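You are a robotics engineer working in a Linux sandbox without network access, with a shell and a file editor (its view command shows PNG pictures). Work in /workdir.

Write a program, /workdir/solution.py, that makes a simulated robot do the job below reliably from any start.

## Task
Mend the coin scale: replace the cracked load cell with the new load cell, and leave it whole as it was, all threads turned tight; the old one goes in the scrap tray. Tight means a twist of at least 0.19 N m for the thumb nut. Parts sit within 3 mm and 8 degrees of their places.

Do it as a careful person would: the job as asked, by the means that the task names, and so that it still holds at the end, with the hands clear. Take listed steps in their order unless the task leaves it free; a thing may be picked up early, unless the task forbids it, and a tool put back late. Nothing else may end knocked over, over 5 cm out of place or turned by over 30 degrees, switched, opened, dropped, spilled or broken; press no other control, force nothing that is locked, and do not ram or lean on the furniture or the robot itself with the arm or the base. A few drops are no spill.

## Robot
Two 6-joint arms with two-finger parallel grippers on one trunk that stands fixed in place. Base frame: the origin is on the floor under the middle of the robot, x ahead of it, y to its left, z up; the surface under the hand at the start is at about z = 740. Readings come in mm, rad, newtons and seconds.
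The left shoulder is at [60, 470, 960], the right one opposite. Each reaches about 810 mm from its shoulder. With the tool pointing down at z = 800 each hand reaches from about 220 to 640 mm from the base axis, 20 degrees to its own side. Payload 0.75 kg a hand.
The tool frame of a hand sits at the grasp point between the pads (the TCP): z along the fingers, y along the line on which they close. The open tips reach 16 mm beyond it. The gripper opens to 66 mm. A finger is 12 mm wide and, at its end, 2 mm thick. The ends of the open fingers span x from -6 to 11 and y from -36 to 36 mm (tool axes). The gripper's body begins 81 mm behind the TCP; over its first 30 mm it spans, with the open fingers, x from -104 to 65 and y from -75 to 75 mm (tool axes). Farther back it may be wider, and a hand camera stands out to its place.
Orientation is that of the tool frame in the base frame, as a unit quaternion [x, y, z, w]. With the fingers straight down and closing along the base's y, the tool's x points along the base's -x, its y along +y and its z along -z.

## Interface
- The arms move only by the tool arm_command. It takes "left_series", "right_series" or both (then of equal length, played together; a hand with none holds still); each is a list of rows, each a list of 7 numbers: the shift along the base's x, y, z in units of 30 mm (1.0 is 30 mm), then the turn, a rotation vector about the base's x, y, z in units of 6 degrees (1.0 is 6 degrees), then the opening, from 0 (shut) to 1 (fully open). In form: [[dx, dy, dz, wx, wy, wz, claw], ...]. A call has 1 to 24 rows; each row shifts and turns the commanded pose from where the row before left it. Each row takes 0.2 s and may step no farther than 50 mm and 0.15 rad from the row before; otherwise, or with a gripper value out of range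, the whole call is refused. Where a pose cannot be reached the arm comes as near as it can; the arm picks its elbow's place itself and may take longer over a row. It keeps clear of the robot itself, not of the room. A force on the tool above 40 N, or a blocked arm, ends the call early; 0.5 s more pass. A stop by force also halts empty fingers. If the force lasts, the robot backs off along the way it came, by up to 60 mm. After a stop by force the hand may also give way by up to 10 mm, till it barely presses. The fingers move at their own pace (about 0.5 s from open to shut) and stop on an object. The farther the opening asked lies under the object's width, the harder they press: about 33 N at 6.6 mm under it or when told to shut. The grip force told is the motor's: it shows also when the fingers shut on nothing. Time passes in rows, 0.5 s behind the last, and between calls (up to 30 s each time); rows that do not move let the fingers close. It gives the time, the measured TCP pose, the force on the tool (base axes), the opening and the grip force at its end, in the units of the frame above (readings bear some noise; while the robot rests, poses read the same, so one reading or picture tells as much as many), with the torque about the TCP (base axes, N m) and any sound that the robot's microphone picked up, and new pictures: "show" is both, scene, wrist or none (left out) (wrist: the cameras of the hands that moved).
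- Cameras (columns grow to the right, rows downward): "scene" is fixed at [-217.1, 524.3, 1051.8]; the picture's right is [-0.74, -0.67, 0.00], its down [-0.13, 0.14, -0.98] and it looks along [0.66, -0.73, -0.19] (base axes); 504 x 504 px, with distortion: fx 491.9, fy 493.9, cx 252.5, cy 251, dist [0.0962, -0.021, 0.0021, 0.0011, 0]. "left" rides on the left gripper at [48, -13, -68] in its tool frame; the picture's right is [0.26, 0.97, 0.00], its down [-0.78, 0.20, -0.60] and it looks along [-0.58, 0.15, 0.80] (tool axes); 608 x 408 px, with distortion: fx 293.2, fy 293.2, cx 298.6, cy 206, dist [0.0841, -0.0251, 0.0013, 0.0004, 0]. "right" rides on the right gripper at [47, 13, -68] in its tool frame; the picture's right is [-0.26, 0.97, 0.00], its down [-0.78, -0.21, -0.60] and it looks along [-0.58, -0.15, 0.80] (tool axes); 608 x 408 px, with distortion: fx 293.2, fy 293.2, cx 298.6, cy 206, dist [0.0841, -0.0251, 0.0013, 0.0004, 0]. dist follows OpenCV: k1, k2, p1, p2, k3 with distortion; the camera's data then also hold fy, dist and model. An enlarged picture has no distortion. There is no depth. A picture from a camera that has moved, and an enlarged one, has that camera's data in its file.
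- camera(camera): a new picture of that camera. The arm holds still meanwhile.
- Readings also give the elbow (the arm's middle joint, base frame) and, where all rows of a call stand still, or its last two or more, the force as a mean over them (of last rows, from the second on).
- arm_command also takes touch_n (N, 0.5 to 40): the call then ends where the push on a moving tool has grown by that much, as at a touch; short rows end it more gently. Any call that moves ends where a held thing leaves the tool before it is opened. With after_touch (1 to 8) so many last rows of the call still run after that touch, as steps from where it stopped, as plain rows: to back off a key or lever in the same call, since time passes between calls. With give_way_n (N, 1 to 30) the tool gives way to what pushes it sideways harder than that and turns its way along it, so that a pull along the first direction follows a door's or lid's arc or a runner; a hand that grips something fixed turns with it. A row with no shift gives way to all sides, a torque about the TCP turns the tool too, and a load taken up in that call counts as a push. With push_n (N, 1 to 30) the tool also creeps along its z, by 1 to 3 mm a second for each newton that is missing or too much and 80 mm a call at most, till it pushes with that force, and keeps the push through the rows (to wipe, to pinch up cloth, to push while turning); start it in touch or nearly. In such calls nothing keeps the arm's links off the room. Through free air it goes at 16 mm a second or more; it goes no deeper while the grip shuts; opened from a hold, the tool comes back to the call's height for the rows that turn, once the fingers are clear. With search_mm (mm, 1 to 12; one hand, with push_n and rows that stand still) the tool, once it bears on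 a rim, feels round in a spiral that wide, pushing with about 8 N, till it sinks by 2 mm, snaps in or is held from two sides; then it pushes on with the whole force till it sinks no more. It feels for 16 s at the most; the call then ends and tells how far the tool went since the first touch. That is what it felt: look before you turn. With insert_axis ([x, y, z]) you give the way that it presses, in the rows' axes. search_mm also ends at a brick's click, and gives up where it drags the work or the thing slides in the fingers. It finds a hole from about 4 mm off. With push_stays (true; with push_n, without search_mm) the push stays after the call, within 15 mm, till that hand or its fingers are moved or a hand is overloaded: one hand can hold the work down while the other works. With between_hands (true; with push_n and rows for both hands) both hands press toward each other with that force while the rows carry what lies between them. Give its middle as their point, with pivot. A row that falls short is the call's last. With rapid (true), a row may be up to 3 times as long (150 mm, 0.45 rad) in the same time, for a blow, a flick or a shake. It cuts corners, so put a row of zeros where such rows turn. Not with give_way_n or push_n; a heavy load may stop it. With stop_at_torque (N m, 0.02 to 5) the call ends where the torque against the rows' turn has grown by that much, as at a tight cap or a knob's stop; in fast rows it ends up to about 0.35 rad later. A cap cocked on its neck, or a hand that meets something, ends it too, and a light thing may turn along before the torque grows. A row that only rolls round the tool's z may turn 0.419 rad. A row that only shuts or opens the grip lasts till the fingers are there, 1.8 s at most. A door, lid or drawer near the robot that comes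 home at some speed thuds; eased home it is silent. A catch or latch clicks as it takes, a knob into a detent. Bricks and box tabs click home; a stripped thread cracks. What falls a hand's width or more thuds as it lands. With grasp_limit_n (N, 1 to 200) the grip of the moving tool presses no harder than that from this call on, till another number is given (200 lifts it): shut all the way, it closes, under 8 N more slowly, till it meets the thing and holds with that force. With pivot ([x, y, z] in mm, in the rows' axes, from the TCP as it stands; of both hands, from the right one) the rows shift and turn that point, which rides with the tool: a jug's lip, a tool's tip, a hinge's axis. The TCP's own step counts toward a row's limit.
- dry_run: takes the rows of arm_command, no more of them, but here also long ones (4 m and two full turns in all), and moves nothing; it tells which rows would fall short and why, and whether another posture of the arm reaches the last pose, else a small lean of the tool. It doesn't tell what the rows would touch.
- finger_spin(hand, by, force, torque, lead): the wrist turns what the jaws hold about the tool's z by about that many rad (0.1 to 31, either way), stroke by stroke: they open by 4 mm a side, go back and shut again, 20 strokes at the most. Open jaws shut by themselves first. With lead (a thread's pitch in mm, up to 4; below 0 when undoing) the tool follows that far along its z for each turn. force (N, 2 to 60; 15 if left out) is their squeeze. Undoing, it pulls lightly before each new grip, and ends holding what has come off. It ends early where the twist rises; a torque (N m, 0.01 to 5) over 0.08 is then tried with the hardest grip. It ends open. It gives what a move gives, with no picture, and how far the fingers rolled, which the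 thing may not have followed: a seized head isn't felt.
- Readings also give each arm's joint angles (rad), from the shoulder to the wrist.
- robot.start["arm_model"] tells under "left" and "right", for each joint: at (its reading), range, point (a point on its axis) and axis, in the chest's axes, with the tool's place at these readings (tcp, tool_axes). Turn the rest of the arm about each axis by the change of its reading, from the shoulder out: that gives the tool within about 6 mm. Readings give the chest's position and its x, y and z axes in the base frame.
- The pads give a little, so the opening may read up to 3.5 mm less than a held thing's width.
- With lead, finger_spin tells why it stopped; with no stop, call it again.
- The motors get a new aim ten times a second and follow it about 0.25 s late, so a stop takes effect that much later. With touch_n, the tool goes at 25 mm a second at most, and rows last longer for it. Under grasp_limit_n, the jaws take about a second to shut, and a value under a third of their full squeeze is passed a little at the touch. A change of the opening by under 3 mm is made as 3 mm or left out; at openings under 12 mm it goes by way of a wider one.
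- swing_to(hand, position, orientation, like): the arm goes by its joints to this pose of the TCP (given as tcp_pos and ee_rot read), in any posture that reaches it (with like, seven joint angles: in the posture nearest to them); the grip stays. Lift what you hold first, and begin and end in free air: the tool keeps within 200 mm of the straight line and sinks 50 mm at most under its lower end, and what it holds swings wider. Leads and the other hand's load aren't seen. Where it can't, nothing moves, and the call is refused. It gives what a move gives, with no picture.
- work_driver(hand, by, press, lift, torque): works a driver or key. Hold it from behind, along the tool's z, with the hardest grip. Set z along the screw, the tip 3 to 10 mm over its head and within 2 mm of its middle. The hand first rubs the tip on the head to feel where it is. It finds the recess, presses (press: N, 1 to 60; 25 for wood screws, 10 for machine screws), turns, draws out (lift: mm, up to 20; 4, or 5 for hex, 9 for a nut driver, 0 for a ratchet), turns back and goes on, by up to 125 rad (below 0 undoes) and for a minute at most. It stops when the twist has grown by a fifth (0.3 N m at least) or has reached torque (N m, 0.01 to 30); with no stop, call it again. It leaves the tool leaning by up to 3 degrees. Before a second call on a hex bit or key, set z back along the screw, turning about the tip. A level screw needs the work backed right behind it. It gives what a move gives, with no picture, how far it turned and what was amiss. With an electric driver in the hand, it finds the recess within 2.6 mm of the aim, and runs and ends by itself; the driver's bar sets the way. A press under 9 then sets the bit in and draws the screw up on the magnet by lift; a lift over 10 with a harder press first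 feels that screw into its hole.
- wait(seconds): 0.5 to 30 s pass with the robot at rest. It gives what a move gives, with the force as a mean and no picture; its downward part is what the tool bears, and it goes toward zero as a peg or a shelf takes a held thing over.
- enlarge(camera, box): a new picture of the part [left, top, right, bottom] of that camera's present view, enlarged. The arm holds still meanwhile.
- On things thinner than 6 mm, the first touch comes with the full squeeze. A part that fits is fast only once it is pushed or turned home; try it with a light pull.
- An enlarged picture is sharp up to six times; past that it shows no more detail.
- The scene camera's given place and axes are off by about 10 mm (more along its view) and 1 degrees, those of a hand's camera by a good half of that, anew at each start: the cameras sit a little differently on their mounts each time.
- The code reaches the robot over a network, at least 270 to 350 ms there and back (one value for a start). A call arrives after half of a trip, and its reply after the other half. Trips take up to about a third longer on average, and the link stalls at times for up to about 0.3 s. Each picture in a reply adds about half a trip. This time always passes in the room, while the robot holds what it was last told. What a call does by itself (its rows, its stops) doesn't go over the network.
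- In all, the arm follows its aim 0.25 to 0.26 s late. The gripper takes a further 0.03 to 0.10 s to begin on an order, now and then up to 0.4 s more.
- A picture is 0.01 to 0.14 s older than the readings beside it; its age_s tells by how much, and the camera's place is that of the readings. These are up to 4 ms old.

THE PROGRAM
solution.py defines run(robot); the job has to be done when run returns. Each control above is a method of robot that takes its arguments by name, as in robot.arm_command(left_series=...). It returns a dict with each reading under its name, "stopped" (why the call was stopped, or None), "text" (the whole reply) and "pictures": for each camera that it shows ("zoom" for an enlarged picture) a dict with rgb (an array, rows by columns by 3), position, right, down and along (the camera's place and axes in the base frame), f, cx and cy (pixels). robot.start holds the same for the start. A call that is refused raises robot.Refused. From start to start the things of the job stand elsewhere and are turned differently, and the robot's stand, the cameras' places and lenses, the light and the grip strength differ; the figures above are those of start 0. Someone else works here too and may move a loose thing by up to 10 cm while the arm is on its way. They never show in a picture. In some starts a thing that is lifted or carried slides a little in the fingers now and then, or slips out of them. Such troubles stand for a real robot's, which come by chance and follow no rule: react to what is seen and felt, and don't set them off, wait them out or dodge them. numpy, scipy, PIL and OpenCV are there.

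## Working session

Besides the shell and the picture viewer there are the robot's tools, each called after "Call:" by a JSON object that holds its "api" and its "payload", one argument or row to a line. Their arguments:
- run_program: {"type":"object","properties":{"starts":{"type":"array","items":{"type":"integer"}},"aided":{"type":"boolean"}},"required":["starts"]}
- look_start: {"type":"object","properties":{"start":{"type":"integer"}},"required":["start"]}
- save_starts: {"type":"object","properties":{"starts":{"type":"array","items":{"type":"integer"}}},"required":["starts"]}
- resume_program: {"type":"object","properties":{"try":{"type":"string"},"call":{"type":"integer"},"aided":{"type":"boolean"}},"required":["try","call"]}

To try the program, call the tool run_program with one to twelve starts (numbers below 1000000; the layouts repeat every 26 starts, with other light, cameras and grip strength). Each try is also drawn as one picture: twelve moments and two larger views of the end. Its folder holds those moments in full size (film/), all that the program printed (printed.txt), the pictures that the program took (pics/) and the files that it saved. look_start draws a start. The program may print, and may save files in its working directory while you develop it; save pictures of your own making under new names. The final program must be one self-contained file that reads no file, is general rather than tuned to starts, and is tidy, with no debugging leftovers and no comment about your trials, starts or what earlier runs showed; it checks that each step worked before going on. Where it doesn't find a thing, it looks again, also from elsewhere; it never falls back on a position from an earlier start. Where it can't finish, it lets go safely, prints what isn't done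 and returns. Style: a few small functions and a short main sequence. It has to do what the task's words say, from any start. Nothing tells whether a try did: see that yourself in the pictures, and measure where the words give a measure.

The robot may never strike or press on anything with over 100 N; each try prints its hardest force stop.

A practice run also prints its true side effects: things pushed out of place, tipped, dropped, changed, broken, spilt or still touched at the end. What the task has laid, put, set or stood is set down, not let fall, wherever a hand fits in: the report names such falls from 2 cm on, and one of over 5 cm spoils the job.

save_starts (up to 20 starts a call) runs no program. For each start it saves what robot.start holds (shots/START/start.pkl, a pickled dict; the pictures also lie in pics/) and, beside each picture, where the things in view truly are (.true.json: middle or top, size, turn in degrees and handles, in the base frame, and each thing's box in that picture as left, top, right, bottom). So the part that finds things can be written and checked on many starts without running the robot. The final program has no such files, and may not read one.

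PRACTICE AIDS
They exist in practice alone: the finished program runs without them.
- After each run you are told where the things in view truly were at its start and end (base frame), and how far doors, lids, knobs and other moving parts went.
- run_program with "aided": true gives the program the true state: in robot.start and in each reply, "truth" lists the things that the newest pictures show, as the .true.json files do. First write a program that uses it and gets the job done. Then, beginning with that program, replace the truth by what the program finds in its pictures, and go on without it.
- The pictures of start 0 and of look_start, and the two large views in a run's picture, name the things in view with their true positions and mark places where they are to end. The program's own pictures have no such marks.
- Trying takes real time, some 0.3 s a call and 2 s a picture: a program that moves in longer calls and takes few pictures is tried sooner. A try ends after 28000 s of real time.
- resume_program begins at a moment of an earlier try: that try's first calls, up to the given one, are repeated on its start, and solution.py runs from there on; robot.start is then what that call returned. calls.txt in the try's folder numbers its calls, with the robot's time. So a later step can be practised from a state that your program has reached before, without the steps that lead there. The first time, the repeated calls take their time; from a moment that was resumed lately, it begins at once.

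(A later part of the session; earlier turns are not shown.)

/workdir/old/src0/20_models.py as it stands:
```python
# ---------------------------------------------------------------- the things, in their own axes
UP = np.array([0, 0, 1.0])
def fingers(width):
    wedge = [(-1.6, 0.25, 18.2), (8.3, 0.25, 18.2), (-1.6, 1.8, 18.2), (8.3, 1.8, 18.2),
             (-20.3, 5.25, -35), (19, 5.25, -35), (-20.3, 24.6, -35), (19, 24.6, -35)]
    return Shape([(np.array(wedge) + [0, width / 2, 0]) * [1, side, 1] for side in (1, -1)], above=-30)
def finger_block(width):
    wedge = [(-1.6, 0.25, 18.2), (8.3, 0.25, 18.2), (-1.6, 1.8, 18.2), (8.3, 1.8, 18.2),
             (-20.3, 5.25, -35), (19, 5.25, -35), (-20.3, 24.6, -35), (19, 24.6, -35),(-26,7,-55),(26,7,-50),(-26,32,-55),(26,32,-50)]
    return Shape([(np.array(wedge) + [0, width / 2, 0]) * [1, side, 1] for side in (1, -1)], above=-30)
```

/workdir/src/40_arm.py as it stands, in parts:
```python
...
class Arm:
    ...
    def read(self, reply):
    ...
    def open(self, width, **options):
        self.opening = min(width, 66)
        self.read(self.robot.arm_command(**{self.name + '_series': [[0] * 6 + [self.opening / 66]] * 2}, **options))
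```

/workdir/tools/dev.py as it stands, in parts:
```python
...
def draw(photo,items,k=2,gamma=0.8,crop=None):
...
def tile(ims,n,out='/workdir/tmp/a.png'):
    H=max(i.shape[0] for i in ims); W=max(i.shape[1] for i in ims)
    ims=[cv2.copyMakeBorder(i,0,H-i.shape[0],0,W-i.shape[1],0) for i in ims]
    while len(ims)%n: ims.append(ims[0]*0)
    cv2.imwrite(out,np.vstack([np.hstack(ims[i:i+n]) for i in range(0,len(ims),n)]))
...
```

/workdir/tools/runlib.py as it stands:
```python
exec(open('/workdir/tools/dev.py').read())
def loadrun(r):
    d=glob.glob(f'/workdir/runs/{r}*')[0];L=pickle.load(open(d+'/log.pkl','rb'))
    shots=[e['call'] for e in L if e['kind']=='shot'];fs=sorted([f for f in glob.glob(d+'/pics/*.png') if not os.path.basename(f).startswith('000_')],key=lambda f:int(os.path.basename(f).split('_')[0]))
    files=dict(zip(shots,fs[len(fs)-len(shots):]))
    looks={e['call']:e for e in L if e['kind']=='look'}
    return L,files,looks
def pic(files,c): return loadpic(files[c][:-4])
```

View /workdir/tmp/a.png

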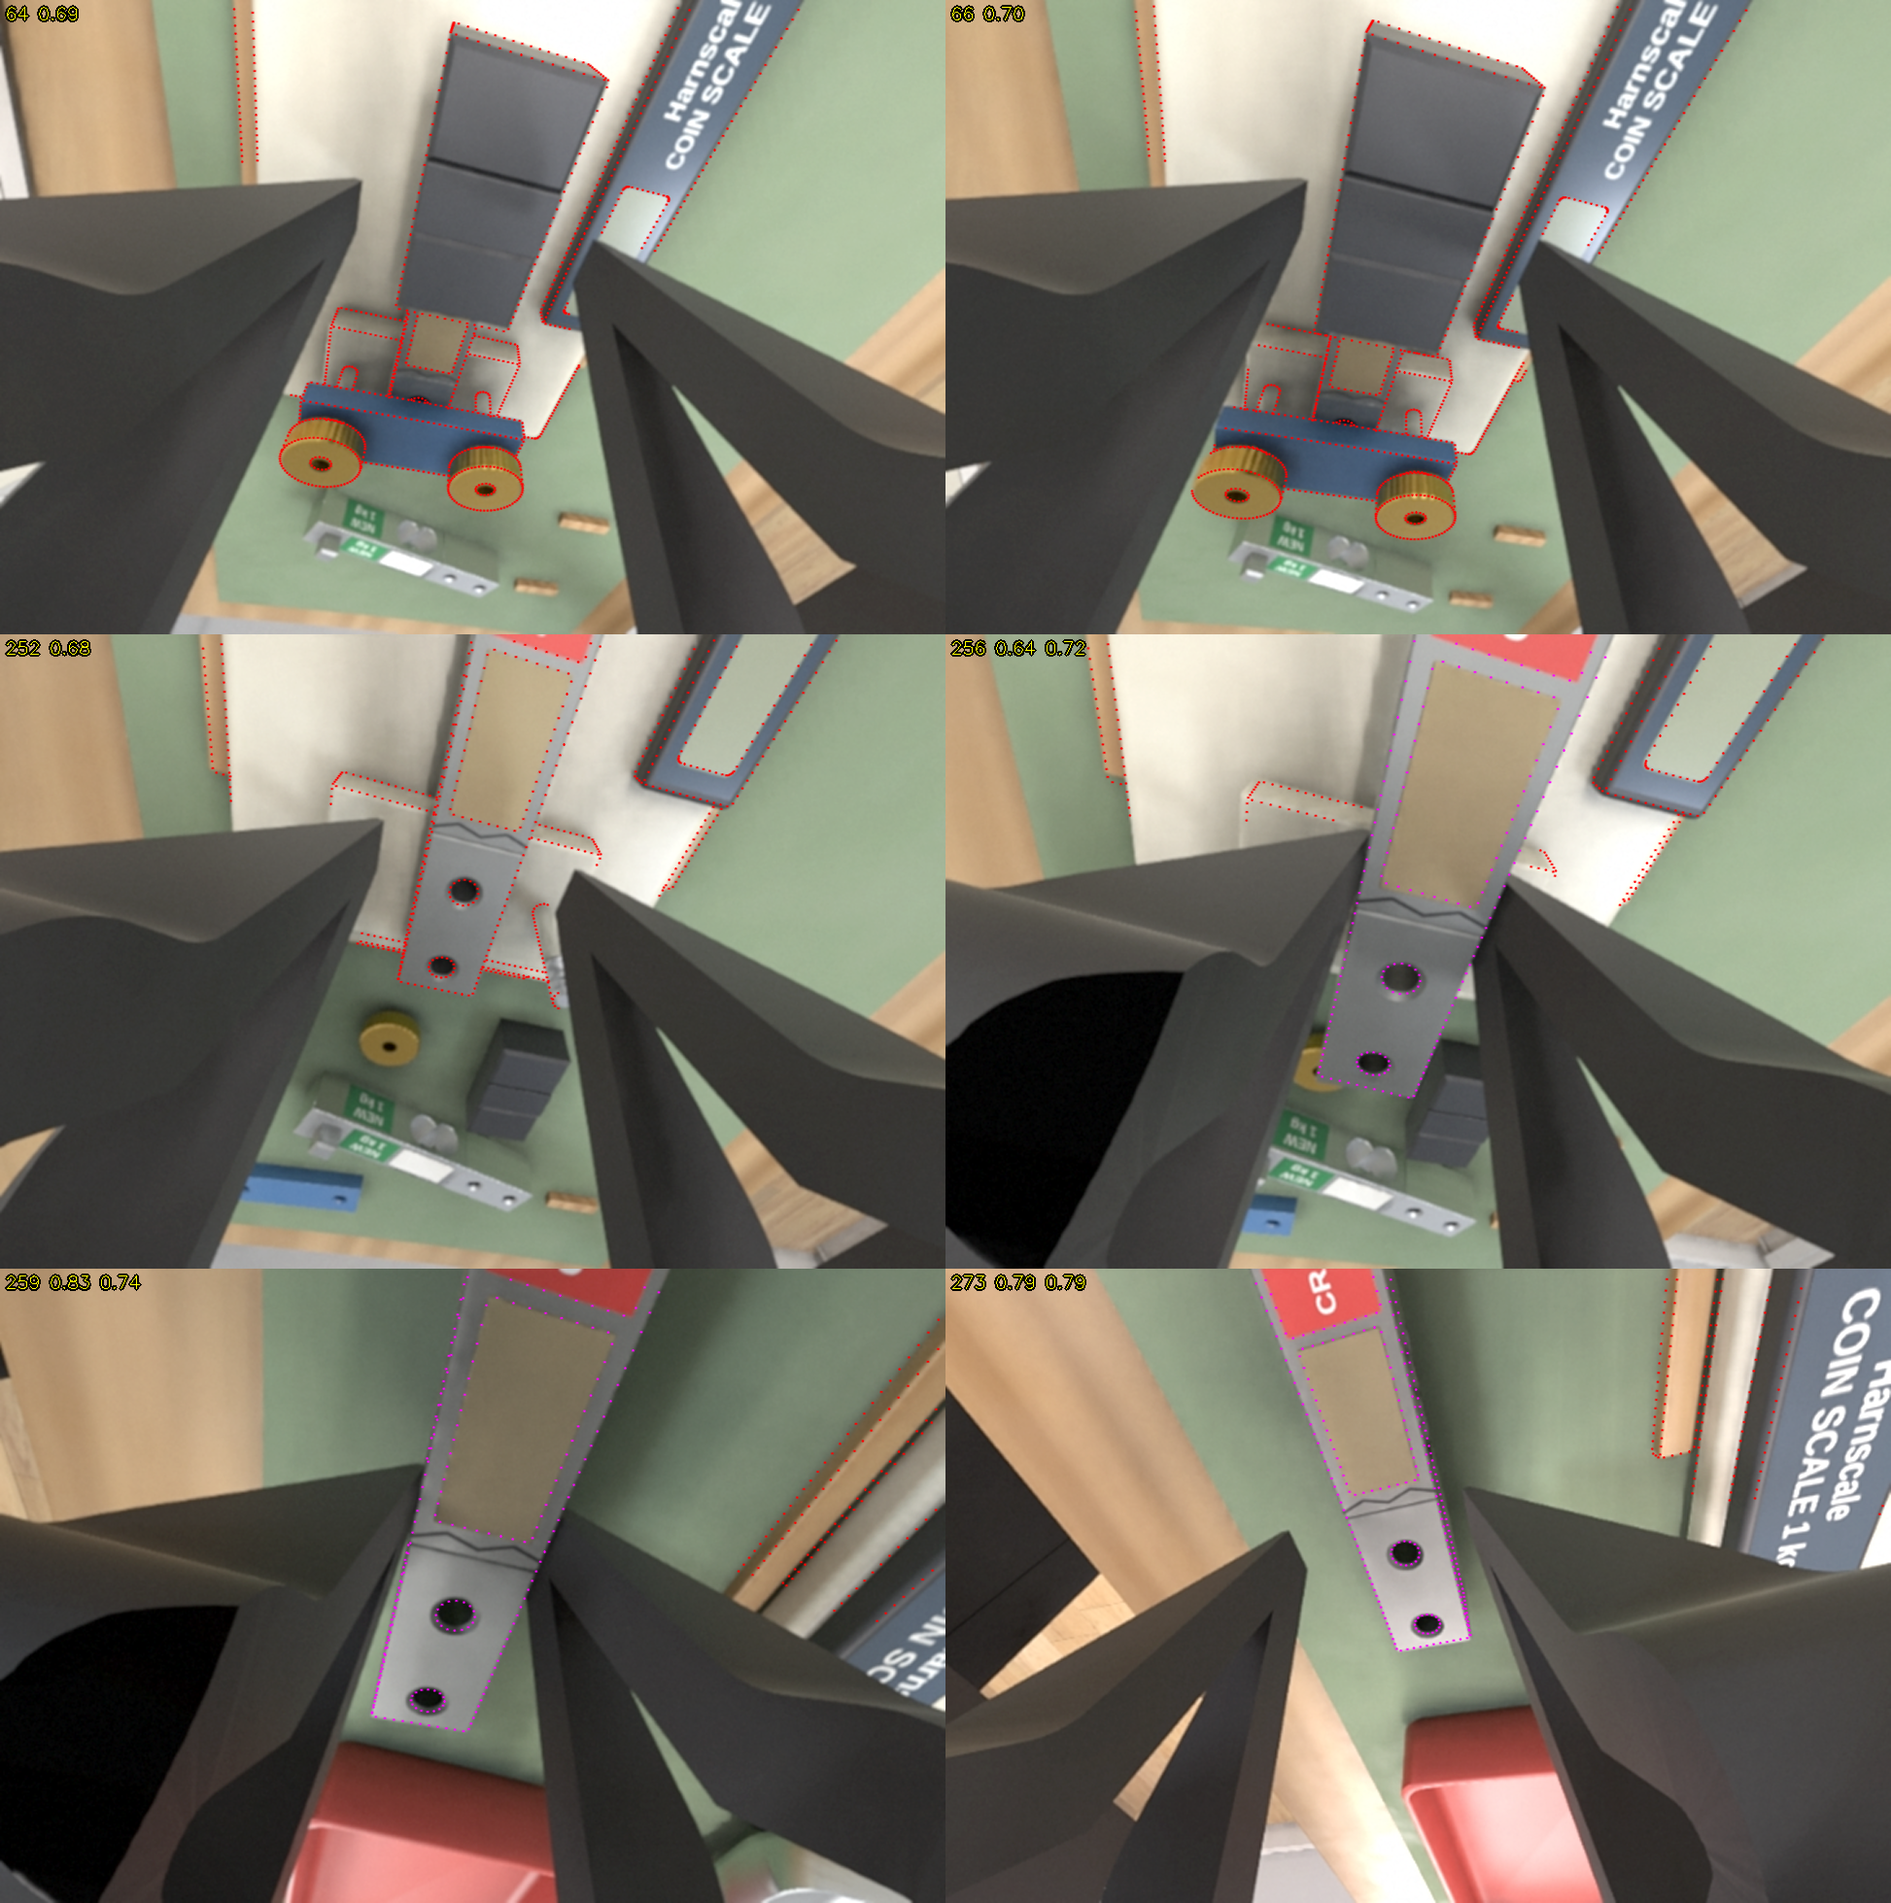

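```bash
cd /workdir; cat > tmp/m.py <<'E'
exec(open('/workdir/tools/runlib.py').read())
L,files,looks=loadrun('018_start13')
ims=[]
for c,box in ((64,(330,0,560,220)),(256,(380,0,608,160)),(273,(440,0,608,200)),(252,(130,0,400,240))):
    ph=pic(files,c);V=looks[c]['view']
    ims.append(draw(ph,[],k=4,crop=box))
tile(ims,2)
E
python3 tmp/m.py
```

```text
(no output)
```

View /workdir/tmp/a.png

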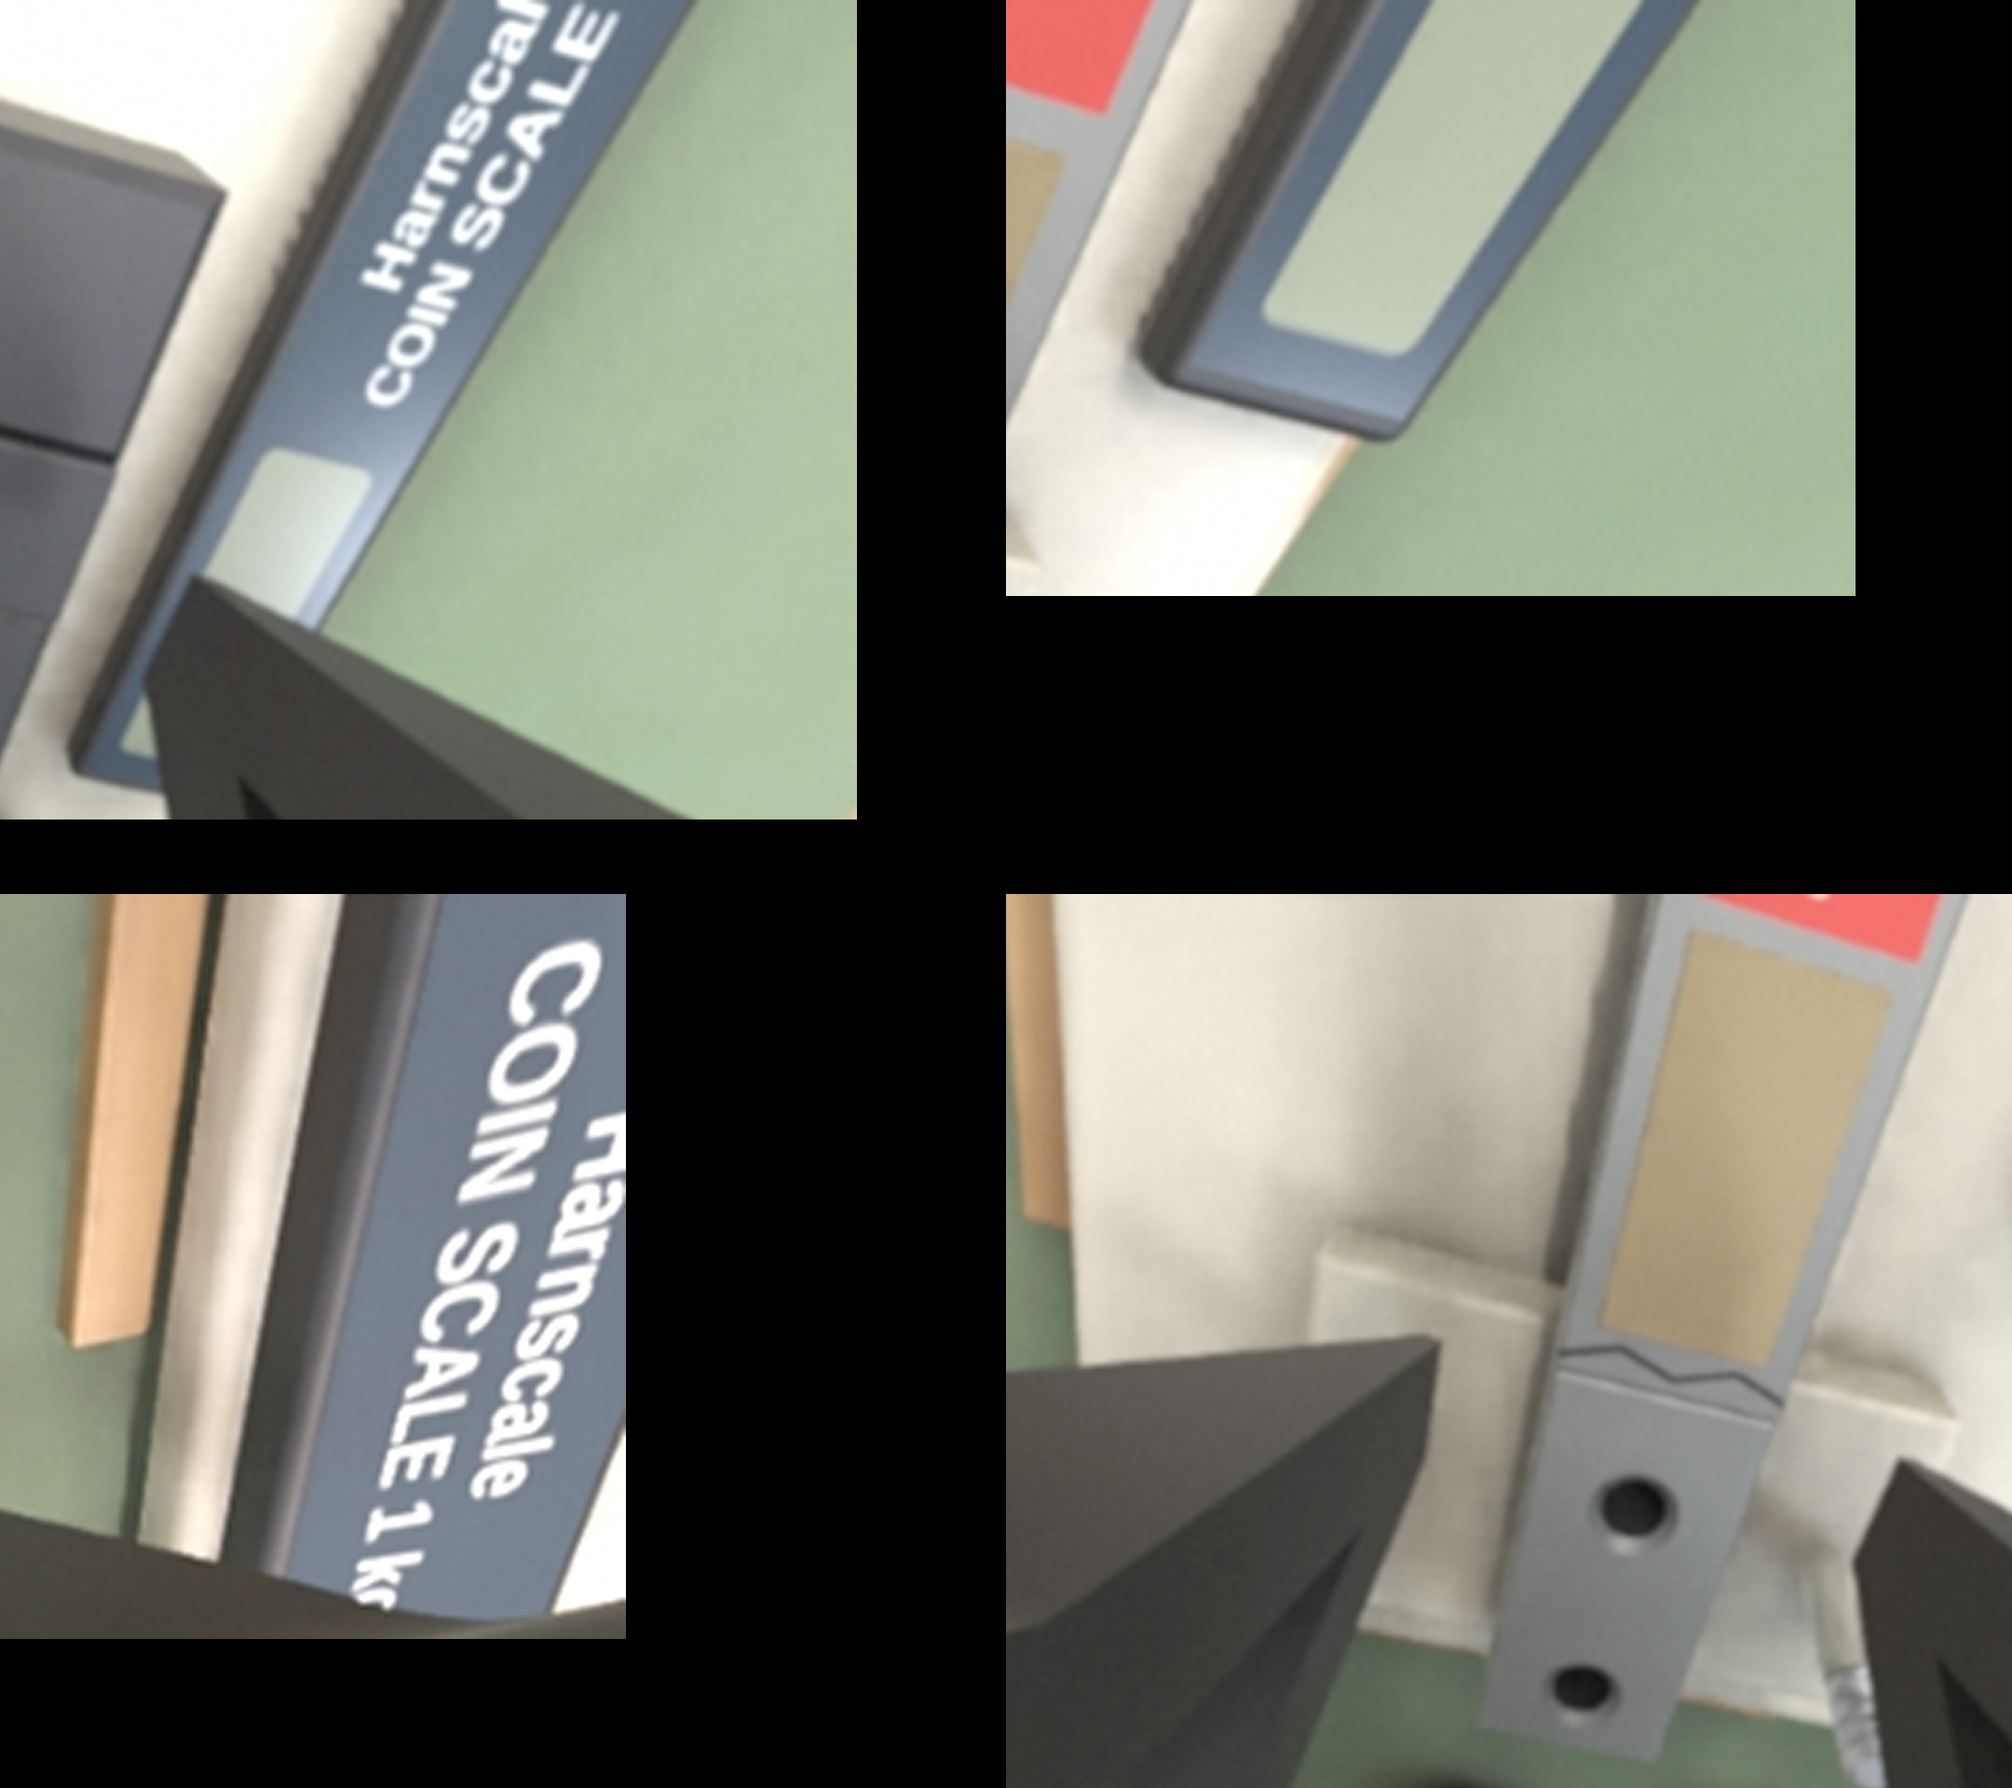

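```bash
cd /workdir && ls . src exp tools dev && wc -l src/*.py && cat src/10_geometry.py src/20_models.py
```

```text
.:
dev
exp
old
pics
runs
shots
solution.py
src
start0
tmp
tools

dev:
log.py

exp:
e1.py
e2.py
e3.py
e4.py
e5.py
e6.py
e7.py
e8.py
e9.py
kin.py
lib0.py
lib1.py

src:
10_geometry.py
20_models.py
30_photo.py
40_arm.py
50_bench.py
60_skills.py
70_nuts.py

tools:
build.py
dev.py
plancheck.py
pmodel.py
runlib.py
sheet.py
show.py
table.py
tile.py
  145 src/10_geometry.py
   38 src/20_models.py
  181 src/30_photo.py
  168 src/40_arm.py
  194 src/50_bench.py
  208 src/60_skills.py
   95 src/70_nuts.py
 1029 total
import copy
from functools import lru_cache
from itertools import product

import cv2
import numpy as np
from scipy.spatial import ConvexHull
from scipy.spatial.transform import Rotation

inv, norm = np.linalg.inv, np.linalg.norm


# ---------------------------------------------------------------- poses (4 x 4; mm, degrees)

def pose(shift=(0, 0, 0), turn=(0, 0, 0)):
    T = np.eye(4)
    T[:3, :3], T[:3, 3] = cv2.Rodrigues(np.radians(np.array(turn, float)))[0], shift
    return T


def at(x=0, y=0, z=0, yaw=0):
    return pose((x, y, z), (0, 0, yaw))


def turn_of(T):
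    return Rotation.from_matrix(T[:3, :3]).as_rotvec(degrees=True)


def six(T):
    return np.r_[T[:3, 3], turn_of(T)]


def gap(A, B):
    """The shift and turn, in the outer axes, that take pose A to pose B."""
    return np.r_[B[:3, 3] - A[:3, 3], turn_of(B @ inv(A))]


def nudged(T, step):
    """The pose T after a shift, and a turn about its own origin, both in the outer axes."""
    return pose(T[:3, 3] + step[:3], step[3:]) @ pose(-T[:3, 3]) @ T


def carry(T, points):
    return np.asarray(points, float) @ T[:3, :3].T + T[:3, 3]


def raised(T, height):
    return at(z=height) @ T


def yaw_of(T):
    return np.degrees(np.arctan2(T[1, 0] - T[0, 1], T[0, 0] + T[1, 1]))


def tilt_of(T):
    return np.degrees(np.arccos(np.clip(T[2, 2], -1, 1)))


# ---------------------------------------------------------------- shapes

def ring(x, y, z, half_x, half_y, radius=0, steps=6):
    """The outline of a level rectangle with round corners."""
    points = []
    for k, (sx, sy) in enumerate([(1, 1), (-1, 1), (-1, -1), (1, -1)]):
        for a in (k + np.linspace(0, 1, steps + 1 if radius else 1)) * np.pi / 2:
            points.append((x + sx * (half_x - radius) + radius * np.cos(a),
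                           y + sy * (half_y - radius) + radius * np.sin(a), z))
    return np.array(points)


def circle(x, y, z, radius):
    return ring(x, y, z, radius, radius, radius, 8 if radius > 6 else 4)


def block(x, y, half_x, half_y, bottom, top, radius=0):
    return np.vstack([ring(x, y, z, half_x, half_y, radius) for z in (bottom, top)])


def slab(half_x, half_y, bottom, top, radius):
    """A block with all its edges rounded."""
    rings = []
    for a in np.radians([0, 30, 60, 90]):
        out, rise = radius * np.cos(a) + 0.05, radius * (1 - np.sin(a))
        rings += [ring(0, 0, z, half_x - radius + out, half_y - radius + out, out, 3)
                  for z in (bottom + rise, top - rise)]
    return np.vstack(rings)


def post(x, y, radius, bottom, top):
    return np.vstack([circle(x, y, z, radius) for z in (bottom, top)])


class Shape:
    """Convex solids and outlines drawn on them, as the edge points that a camera can see."""

    def __init__(self, solids, outlines=(), spacing=2.0, above=-np.inf):
        self.corners, self.planes, edges = [np.array(s, float) for s in solids], [], []
        for points in self.corners:
            hull = ConvexHull(points)
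            self.planes.append(np.unique(hull.equations.round(5), axis=0))
            for i, j in ((i, j) for i, near in enumerate(hull.neighbors) for j in near if i < j):
                n, m = hull.equations[[i, j], :3]
                if n @ m < 0.9995:
                    a, b = points[np.intersect1d(hull.simplices[i], hull.simplices[j])]
                    edges.append((a, b, n, m, n @ m < 0.8))
        for line, n in outlines:
            edges += [(a, b, n, n, True) for a, b in zip(line, np.roll(line, 1, 0)) if norm(a - b) > 1e-6]
        rows = []
        for a, b, n, m, sharp in edges:
            count = int(np.ceil(norm(b - a) / spacing))
            rows += [np.r_[a + (b - a) * (k + 0.5) / count, (b - a) / count, n, m, sharp] for k in range(count)]
        rows = np.array([row for row in rows if row[2] > above])
        self.points, self.steps, self.sharp = rows[:, :3], rows[:, 3:6], rows[:, 12] > 0
        self.normals = rows[:, 6:12].reshape(-1, 2, 3)

    def hides(self, eye, points, margin=-0.25):
        """Which points lie behind the solids, grown by margin, as seen from eye."""
        hidden = np.zeros(len(points), bool)
        for planes in self.planes:
            start = planes[:, :3] @ eye + planes[:, 3] - margin
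            slope = (points - eye) @ planes[:, :3].T
            cut = -start / np.where(np.abs(slope) < 1e-9, 1e-9, slope)
            enter = np.where(slope < 0, cut, 0).max(1).clip(0)
            hidden |= enter < np.where(slope >= 0, cut, 1).min(1).clip(None, 1)
        return hidden

    def holds(self, points, margin):
        """Whether any of the points lies in the solids, grown by margin."""
        return any(((points @ planes[:, :3].T + planes[:, 3]).max(1) < margin).any() for planes in self.planes)

    def seen_from(self, eye):
        facing = np.einsum('ijk,ik->ij', self.normals, eye - self.points) > 0
        index = np.flatnonzero(np.where(self.sharp, facing.any(1), facing[:, 0] != facing[:, 1]))
        return index[~self.hides(eye, self.points[index])]


def joined(placed):
    """One shape out of several (shape, pose)."""
    whole = copy.copy(placed[0][0])
    whole.planes = [planes @ inv(T) for shape, T in placed for planes in shape.planes]
    whole.points = np.vstack([carry(T, shape.points) for shape, T in placed])
    whole.steps = np.vstack([shape.steps @ T[:3, :3].T for shape, T in placed])
    whole.normals = np.vstack([shape.normals @ T[:3, :3].T for shape, T in placed])
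    whole.sharp = np.concatenate([shape.sharp for shape, _ in placed])
    return whole
# ---------------------------------------------------------------- the things, in their own axes
# The scale's axes start on the board under the middle of its base; y runs toward the clamp.

UP, DOWN = np.array([0, 0, 1.0]), pose(turn=(0, 180, 0))
STUD_X, STUD_Y, STUD_TOP = 28, 72, 68
ON_CELL, ON_CARRIER, IN_TRAY = at(0, -52, 22), at(z=12.3), at(z=4)
THREAD, PITCH = 6, 1

BASE = Shape([slab(68, 108, 3.1, 15.7, 3.4), block(0, 72.2, 37.3, 21.8, 15.7, 28),
              block(-53, -33.5, 12.6, 64.3, 16.5, 24.5), post(0, -25, 5.8, 15.7, 27.5)]
             + [block(s * 72.2, 0, 3.8, 64.5, 0, 4.4) for s in (-1, 1)]
             + [block(0, s * 112.4, 40.7, 3.6, 0, 4.4) for s in (-1, 1)]
             + [post(s * STUD_X, STUD_Y, 3, 28, STUD_TOP) for s in (-1, 1)],
             [(ring(-53.1, -1, 25, 7.6, 24.9, 1.5), UP)])
CELL = Shape([block(0, 0, 10.8, 64.9, 0, 22), block(0, -52, 5, 5, 22, 32.5)],
             [(circle(0, y, 22, 3.6), UP) for y in (33, 57)]
             + [(ring(0, 0, 22, 8, 15), UP), (ring(0, -30, 22, 9, 13), UP)])
PLATE = Shape([block(0, 0, 38.8, 13.85, 0.3, 8.8)], [(circle(s * STUD_X, 0, 8.8, 4), UP) for s in (-1, 1)])
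NUT = Shape([post(0, 0, 12.9, 4.7, 12.4), post(0, 0, 6.8, 0, 4.7)], [(circle(0, 0, 12.4, 3.4), UP)])
CARRIER = Shape([block(0, 0, 14.8, 30, 0, 20)])
SCOOP = Shape([np.vstack([block(0, 0, 28, 51.4, 12.9, 27.2, 10.3), ring(0, 0, 8.9, 26.1, 49.5, 8.4)]),
               block(0, 0, 16.5, 32.4, 0, 8.9)])
TRAY = Shape([block(0, 0, 50, 95, 0, 4)] + [block(s * 48.5, 0, 1.5, 90, 4, 30) for s in (-1, 1)]
             + [block(0, s * 93.5, 45, 1.5, 4, 30) for s in (-1, 1)], spacing=4)

FINGER = np.array([(-1.9, 0.25, 16.9), (8, 0.25, 16.9), (-1.9, 1.8, 16.9), (8, 1.8, 16.9),
                   (-20.6, 5.25, -36.3), (18.7, 5.25, -36.3), (-20.6, 24.6, -36.3), (18.7, 24.6, -36.3),
                   (-26, 7, -56), (26, 7, -51), (-26, 32, -56), (26, 32, -51)])
PALM = Shape([block(0, 0, 32, 75, -111, -78), block(-65, 0, 40, 35, -140, -81), block(50, 0, 16, 30, -90, -56)],
             spacing=8)
BEHIND = Shape([[(x, y, z) for x, z in ((110, -20), (310, 340), (500, 340), (500, -20)) for y in (-600, 600)]],
               spacing=200)


@lru_cache(maxsize=None)
def fingers(width, corners=len(FINGER)):
    """Both fingers in the tool's axes; the first eight corners are the wedges that the camera sees."""
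    return Shape([(FINGER[:corners] + [0, width / 2, 0]) * [1, side, 1] for side in (1, -1)], above=-31)
```

```bash
cd /workdir && cat src/30_photo.py
```

```text
# ---------------------------------------------------------------- finding a known shape in a picture

FAINT, PAD = 0.015, 90
# Tests on the logs of green over red, of green over blue, and of the brightness over the board's.
COLOURS = {'board': lambda a, b, c: np.hypot(a - 0.08, b - 0.27) < 0.11,
           'wood': lambda a, b, c: np.hypot(a + 0.27, b - 0.36) < 0.16,
           'green': lambda a, b, c: (a > 0.25) & (b > 0.08),
           'blue': lambda a, b, c: (a > 0.2) & (b < -0.15) & (c > -0.9),
           'brass': lambda a, b, c: (b > 0.45) & (a < -0.05),
           'red': lambda a, b, c: (a < -0.35) & (b < 0.25),
           'grey': lambda a, b, c: np.hypot(a, b) < 0.2,
           'black': lambda a, b, c: c < -0.35}


class Photo:
    """A picture; poses here are in the camera's axes (right, down, along)."""

    def __init__(self, picture):
        self.rgb = np.asarray(picture['rgb'])
        self.size = np.array(self.rgb.shape[1::-1])
        self.focus = np.array([picture['f'], picture.get('fy', picture['f'])])
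        self.middle = np.array([picture['cx'], picture['cy']])
        self.dist = np.array(picture.get('dist', np.zeros(5)), float)
        self.told = np.eye(4)
        self.told[:3] = np.column_stack([picture[k] for k in ('right', 'down', 'along', 'position')])
        self.told[:3, :3] = Rotation.from_matrix(self.told[:3, :3]).as_matrix()
        self.smooth = cv2.GaussianBlur(self.rgb.astype(np.float32), (0, 0), 0.8)
        level = cv2.GaussianBlur(self.smooth, (0, 0), 6) + 30
        gx, gy = (cv2.Sobel(self.smooth, cv2.CV_32F, *d, scale=1 / 8) / level for d in ((1, 0), (0, 1)))
        self.slopes = np.dstack([(gx * gx).mean(2), (gx * gy).mean(2), (gy * gy).mean(2)])
        red, green, blue = np.moveaxis(np.log(self.smooth + 12), 2, 0)
        self.tint, self.maps = np.dstack([green - red, green - blue, green]), {}
        board = np.hypot(green - red - 0.08, green - blue - 0.27) < 0.16
        self.tint -= np.median(self.tint[board], 0) - [0.08, 0.27, 0] if board.sum() > 5000 else [0, 0, 4.9]

    def colour(self, name):
        return COLOURS[name](*np.moveaxis(self.tint, 2, 0))

    def cover(self, blockers):
        """The pixels that these (shape, pose, margin) cover."""
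        mask = np.zeros(self.rgb.shape[:2], np.uint8)
        for points in (carry(T, corners) for shape, T, _ in blockers for corners in shape.corners):
            if points[:, 2].min() > 2:
                cv2.fillConvexPoly(mask, cv2.convexHull(self.project(points).astype(np.int32)), 1)
        return cv2.dilate(mask, np.ones((9, 9), np.uint8)) > 0

    def project(self, points):
        xy = points[:, :2] / points[:, 2:].clip(1)
        r2 = (xy ** 2).sum(1, keepdims=True).clip(None, 2)
        k1, k2, p1, p2 = self.dist[:4]
        xy = xy * (1 + k1 * r2 + k2 * r2 ** 2 + 2 * (xy @ [p2, p1]).clip(-1, 1)[:, None]) + r2 * [p2, p1]
        return xy * self.focus + self.middle

    def rays(self, pixels):
        K = np.array([[self.focus[0], 0, self.middle[0]], [0, self.focus[1], self.middle[1]], [0, 0, 1]])
        xy = cv2.undistortPoints(np.array(pixels, float).reshape(-1, 1, 2), K, self.dist).reshape(-1, 2)
        return np.c_[xy, np.ones(len(xy))]

    def inside(self, pixels, border=3):
        return ((pixels > border) & (pixels < self.size - 1 - border)).all(-1)

    @staticmethod
    def edginess(slopes, nx, ny):
        """The tone's slope across the direction (nx, ny), less that along it."""
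        xx, xy, yy = np.moveaxis(slopes, -1, 0)
        across = (xx * nx * nx + 2 * xy * nx * ny + yy * ny * ny).clip(0)
        return (np.sqrt(across) - 1.5 * np.sqrt((xx + yy - across).clip(0))).clip(0)

    def profile(self, pixels, normals, offsets):
        grid = (pixels[:, None] + normals[:, None] * offsets[:, None]).astype(np.float32)
        slopes = cv2.remap(self.slopes, grid[..., 0], grid[..., 1], cv2.INTER_CUBIC)
        return self.edginess(slopes, normals[:, :1], normals[:, 1:])

    def edge_maps(self, blur):
        """How near each pixel is to an edge, for twelve directions of the edge."""
        if blur not in self.maps:
            maps = []
            for a in np.arange(12) * np.pi / 12:
                e = self.edginess(self.slopes, np.cos(a), np.sin(a)).astype(np.float32) ** 2
                e = cv2.dilate(e / (e + FAINT ** 2), np.ones((3, 3)))
                maps.append(cv2.GaussianBlur(e, (0, 0), blur) - 0.6 * cv2.GaussianBlur(e, (0, 0), 3 * blur + 2))
            self.maps[blur] = np.pad(np.array(maps), ((0, 0), (PAD, PAD), (PAD, PAD)))
        return self.maps[blur]

    def outline(self, shape, T, blockers=()):
        """The shape's visible edge points, with their pixels, normals and weights."""
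        index = shape.seen_from(inv(T)[:3, 3])
        points = carry(T, shape.points[index])
        pixels = self.project(points)
        keep = self.inside(pixels) & (points[:, 2] > 20)
        for other, U, margin in blockers:
            keep[keep] = ~other.hides(inv(U)[:3, 3], carry(inv(U), points[keep]), margin)
        index, pixels = index[keep], pixels[keep]
        along = 10 * (self.project(carry(T, shape.points[index] + 0.1 * shape.steps[index])) - pixels)
        length = norm(along, axis=1) + 1e-9
        return shape.points[index], pixels, along[:, ::-1] * [1, -1] / length[:, None], (length / 4).clip(None, 1.5)


def scan(photo, shape, T, blockers, reach, blur=2):
    """Slide the shape's outline over the picture; gives the best score and that shift in pixels."""
    _, pixels, normals, weights = photo.outline(shape, T, blockers)
    if len(pixels) < 12:
        return 0, np.zeros(2)
    maps, reach = photo.edge_maps(blur), int(min(reach, PAD - 2)) // 2 * 2
    bins = np.round(np.arctan2(normals[:, 1], normals[:, 0]) * 12 / np.pi).astype(int) % 12
    total = np.zeros((reach + 1, reach + 1), np.float32)
    for (u, v), b, w in zip(np.round(pixels).astype(int) + PAD, bins, weights.astype(np.float32)):
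        total += w * maps[b, v - reach:v + reach + 1:2, u - reach:u + reach + 1:2]
    v, u = np.unravel_index(total.argmax(), total.shape)
    return total.max() / (weights.sum() + 10), np.array([u, v]) * 2.0 - reach


def edge_pull(photo, shape, T, outline, width):
    """Normal equations that draw the outline onto the edges within about width pixels of it."""
    points, pixels, normals, weights = outline
    offsets = np.arange(-np.ceil(2.5 * width + 1), np.ceil(2.5 * width + 1) + 0.1, 0.5)
    e = photo.profile(pixels, normals, offsets)
    before, here, after = e[:, :-2], e[:, 1:-1], e[:, 2:]
    where = offsets[1:-1] + 0.25 * (after - before) / (2 * here - before - after).clip(1e-6)
    likely = ((here > before) & (here >= after)) * here ** 2 / (here ** 2 + FAINT ** 2)
    likely = likely * np.sqrt(here / (here + 4 * FAINT)) * np.exp(-0.5 * (where / width).clip(-9, 9) ** 2)
    total = likely.sum(1)
    miss = (likely * where.clip(-99, 99)).sum(1) / (total + 1e-9)
    w = weights * total / (total + 0.1) / width ** 2
    moves = [T @ pose(d[:3], d[3:]) for d in 0.01 * np.eye(6)]
    J = np.column_stack([((photo.project(carry(M, points)) - pixels) * normals).sum(1) * 100 for M in moves])
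    support = (weights * (total / (total + 0.1))).sum()
    return J.T @ (J * w[:, None]), J.T @ (w * miss), support / (weights.sum() + 5)


def settle(views, T, guess, spread, widths=(4, 3, 2, 2, 1.4, 1.4, 1, 1, 0.8, 0.8)):
    """Fit one pose to views (photo, shape, blockers), held near guess by spread (own axes; mm, degrees).

    Gives the pose, the share of the outline that found an edge, and the pose's covariance."""
    prior = np.diag(1 / np.square(spread, dtype=float))
    outlines = None
    for k, width in enumerate(widths):
        if k % 3 == 0:
            outlines = [photo.outline(shape, T, blockers) for photo, shape, blockers in views]
        H, g, shares = prior.copy(), prior @ six(inv(T) @ guess), [0]
        for (photo, shape, _), (points, _, normals, weights) in zip(views, outlines):
            if len(points) > 5:
                outline = points, photo.project(carry(T, points)), normals, weights
                h, pull, share = edge_pull(photo, shape, T, outline, width)
                H, g, shares = H + h, g + pull, shares + [share]
        step = np.linalg.solve(H, g)
        T = T @ pose(step[:3], step[3:])
    return T, sum(shares) / len(views), inv(H)


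def find(photo, shape, guess, blockers, spread, reach=0):
    """Fit a shape near its guessed pose, also after sliding it by up to reach pixels."""
    starts = [guess]
    if reach > 4:
        depth = carry(guess, shape.points)[:, 2].mean()
        starts.append(pose(np.r_[scan(photo, shape, guess, blockers, reach)[1] * depth / photo.focus, 0]) @ guess)
    return max((settle([(photo, shape, blockers)], T, guess, spread) for T in starts), key=lambda fit: fit[1])


def blobs(mask, least):
    """The middles of the mask's largest patches."""
    mask = cv2.morphologyEx(mask.astype(np.uint8), cv2.MORPH_OPEN, np.ones((3, 3), np.uint8))
    _, _, stats, middles = cv2.connectedComponentsWithStats(mask)
    areas = stats[1:, cv2.CC_STAT_AREA]
    return [middles[k + 1] for k in np.argsort(-areas)[:6] if areas[k] >= least]


def hunt(photo, view, shape, anchor, pixels, blockers, spread):
    """Fits of an upright shape, turned any way, whose point anchor shows near one of the pixels."""
    camera, tries = inv(view), []
    for pixel in pixels:
        ray = camera[:3, :3] @ photo.rays([pixel])[0]
        if ray[2] < -0.3:
            depth = (anchor[2] - camera[2, 3]) / ray[2]
            for yaw in range(0, 360, 8):
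                T = view @ at(*(camera[:2, 3] + depth * ray[:2]), 0, yaw) @ at(-anchor[0], -anchor[1])
                score, shift = scan(photo, shape, T, blockers, 26, 3)
                tries.append((score, pose(np.r_[shift * depth / photo.focus, 0]) @ T))
    best = sorted(tries, key=lambda t: -t[0])[:6]
    widths = (8, 6, 4, 3, 2, 2, 1.4, 1, 1)
    return sorted((settle([(photo, shape, blockers)], T, T, spread, widths) for _, T in best), key=lambda fit: -fit[1])
```

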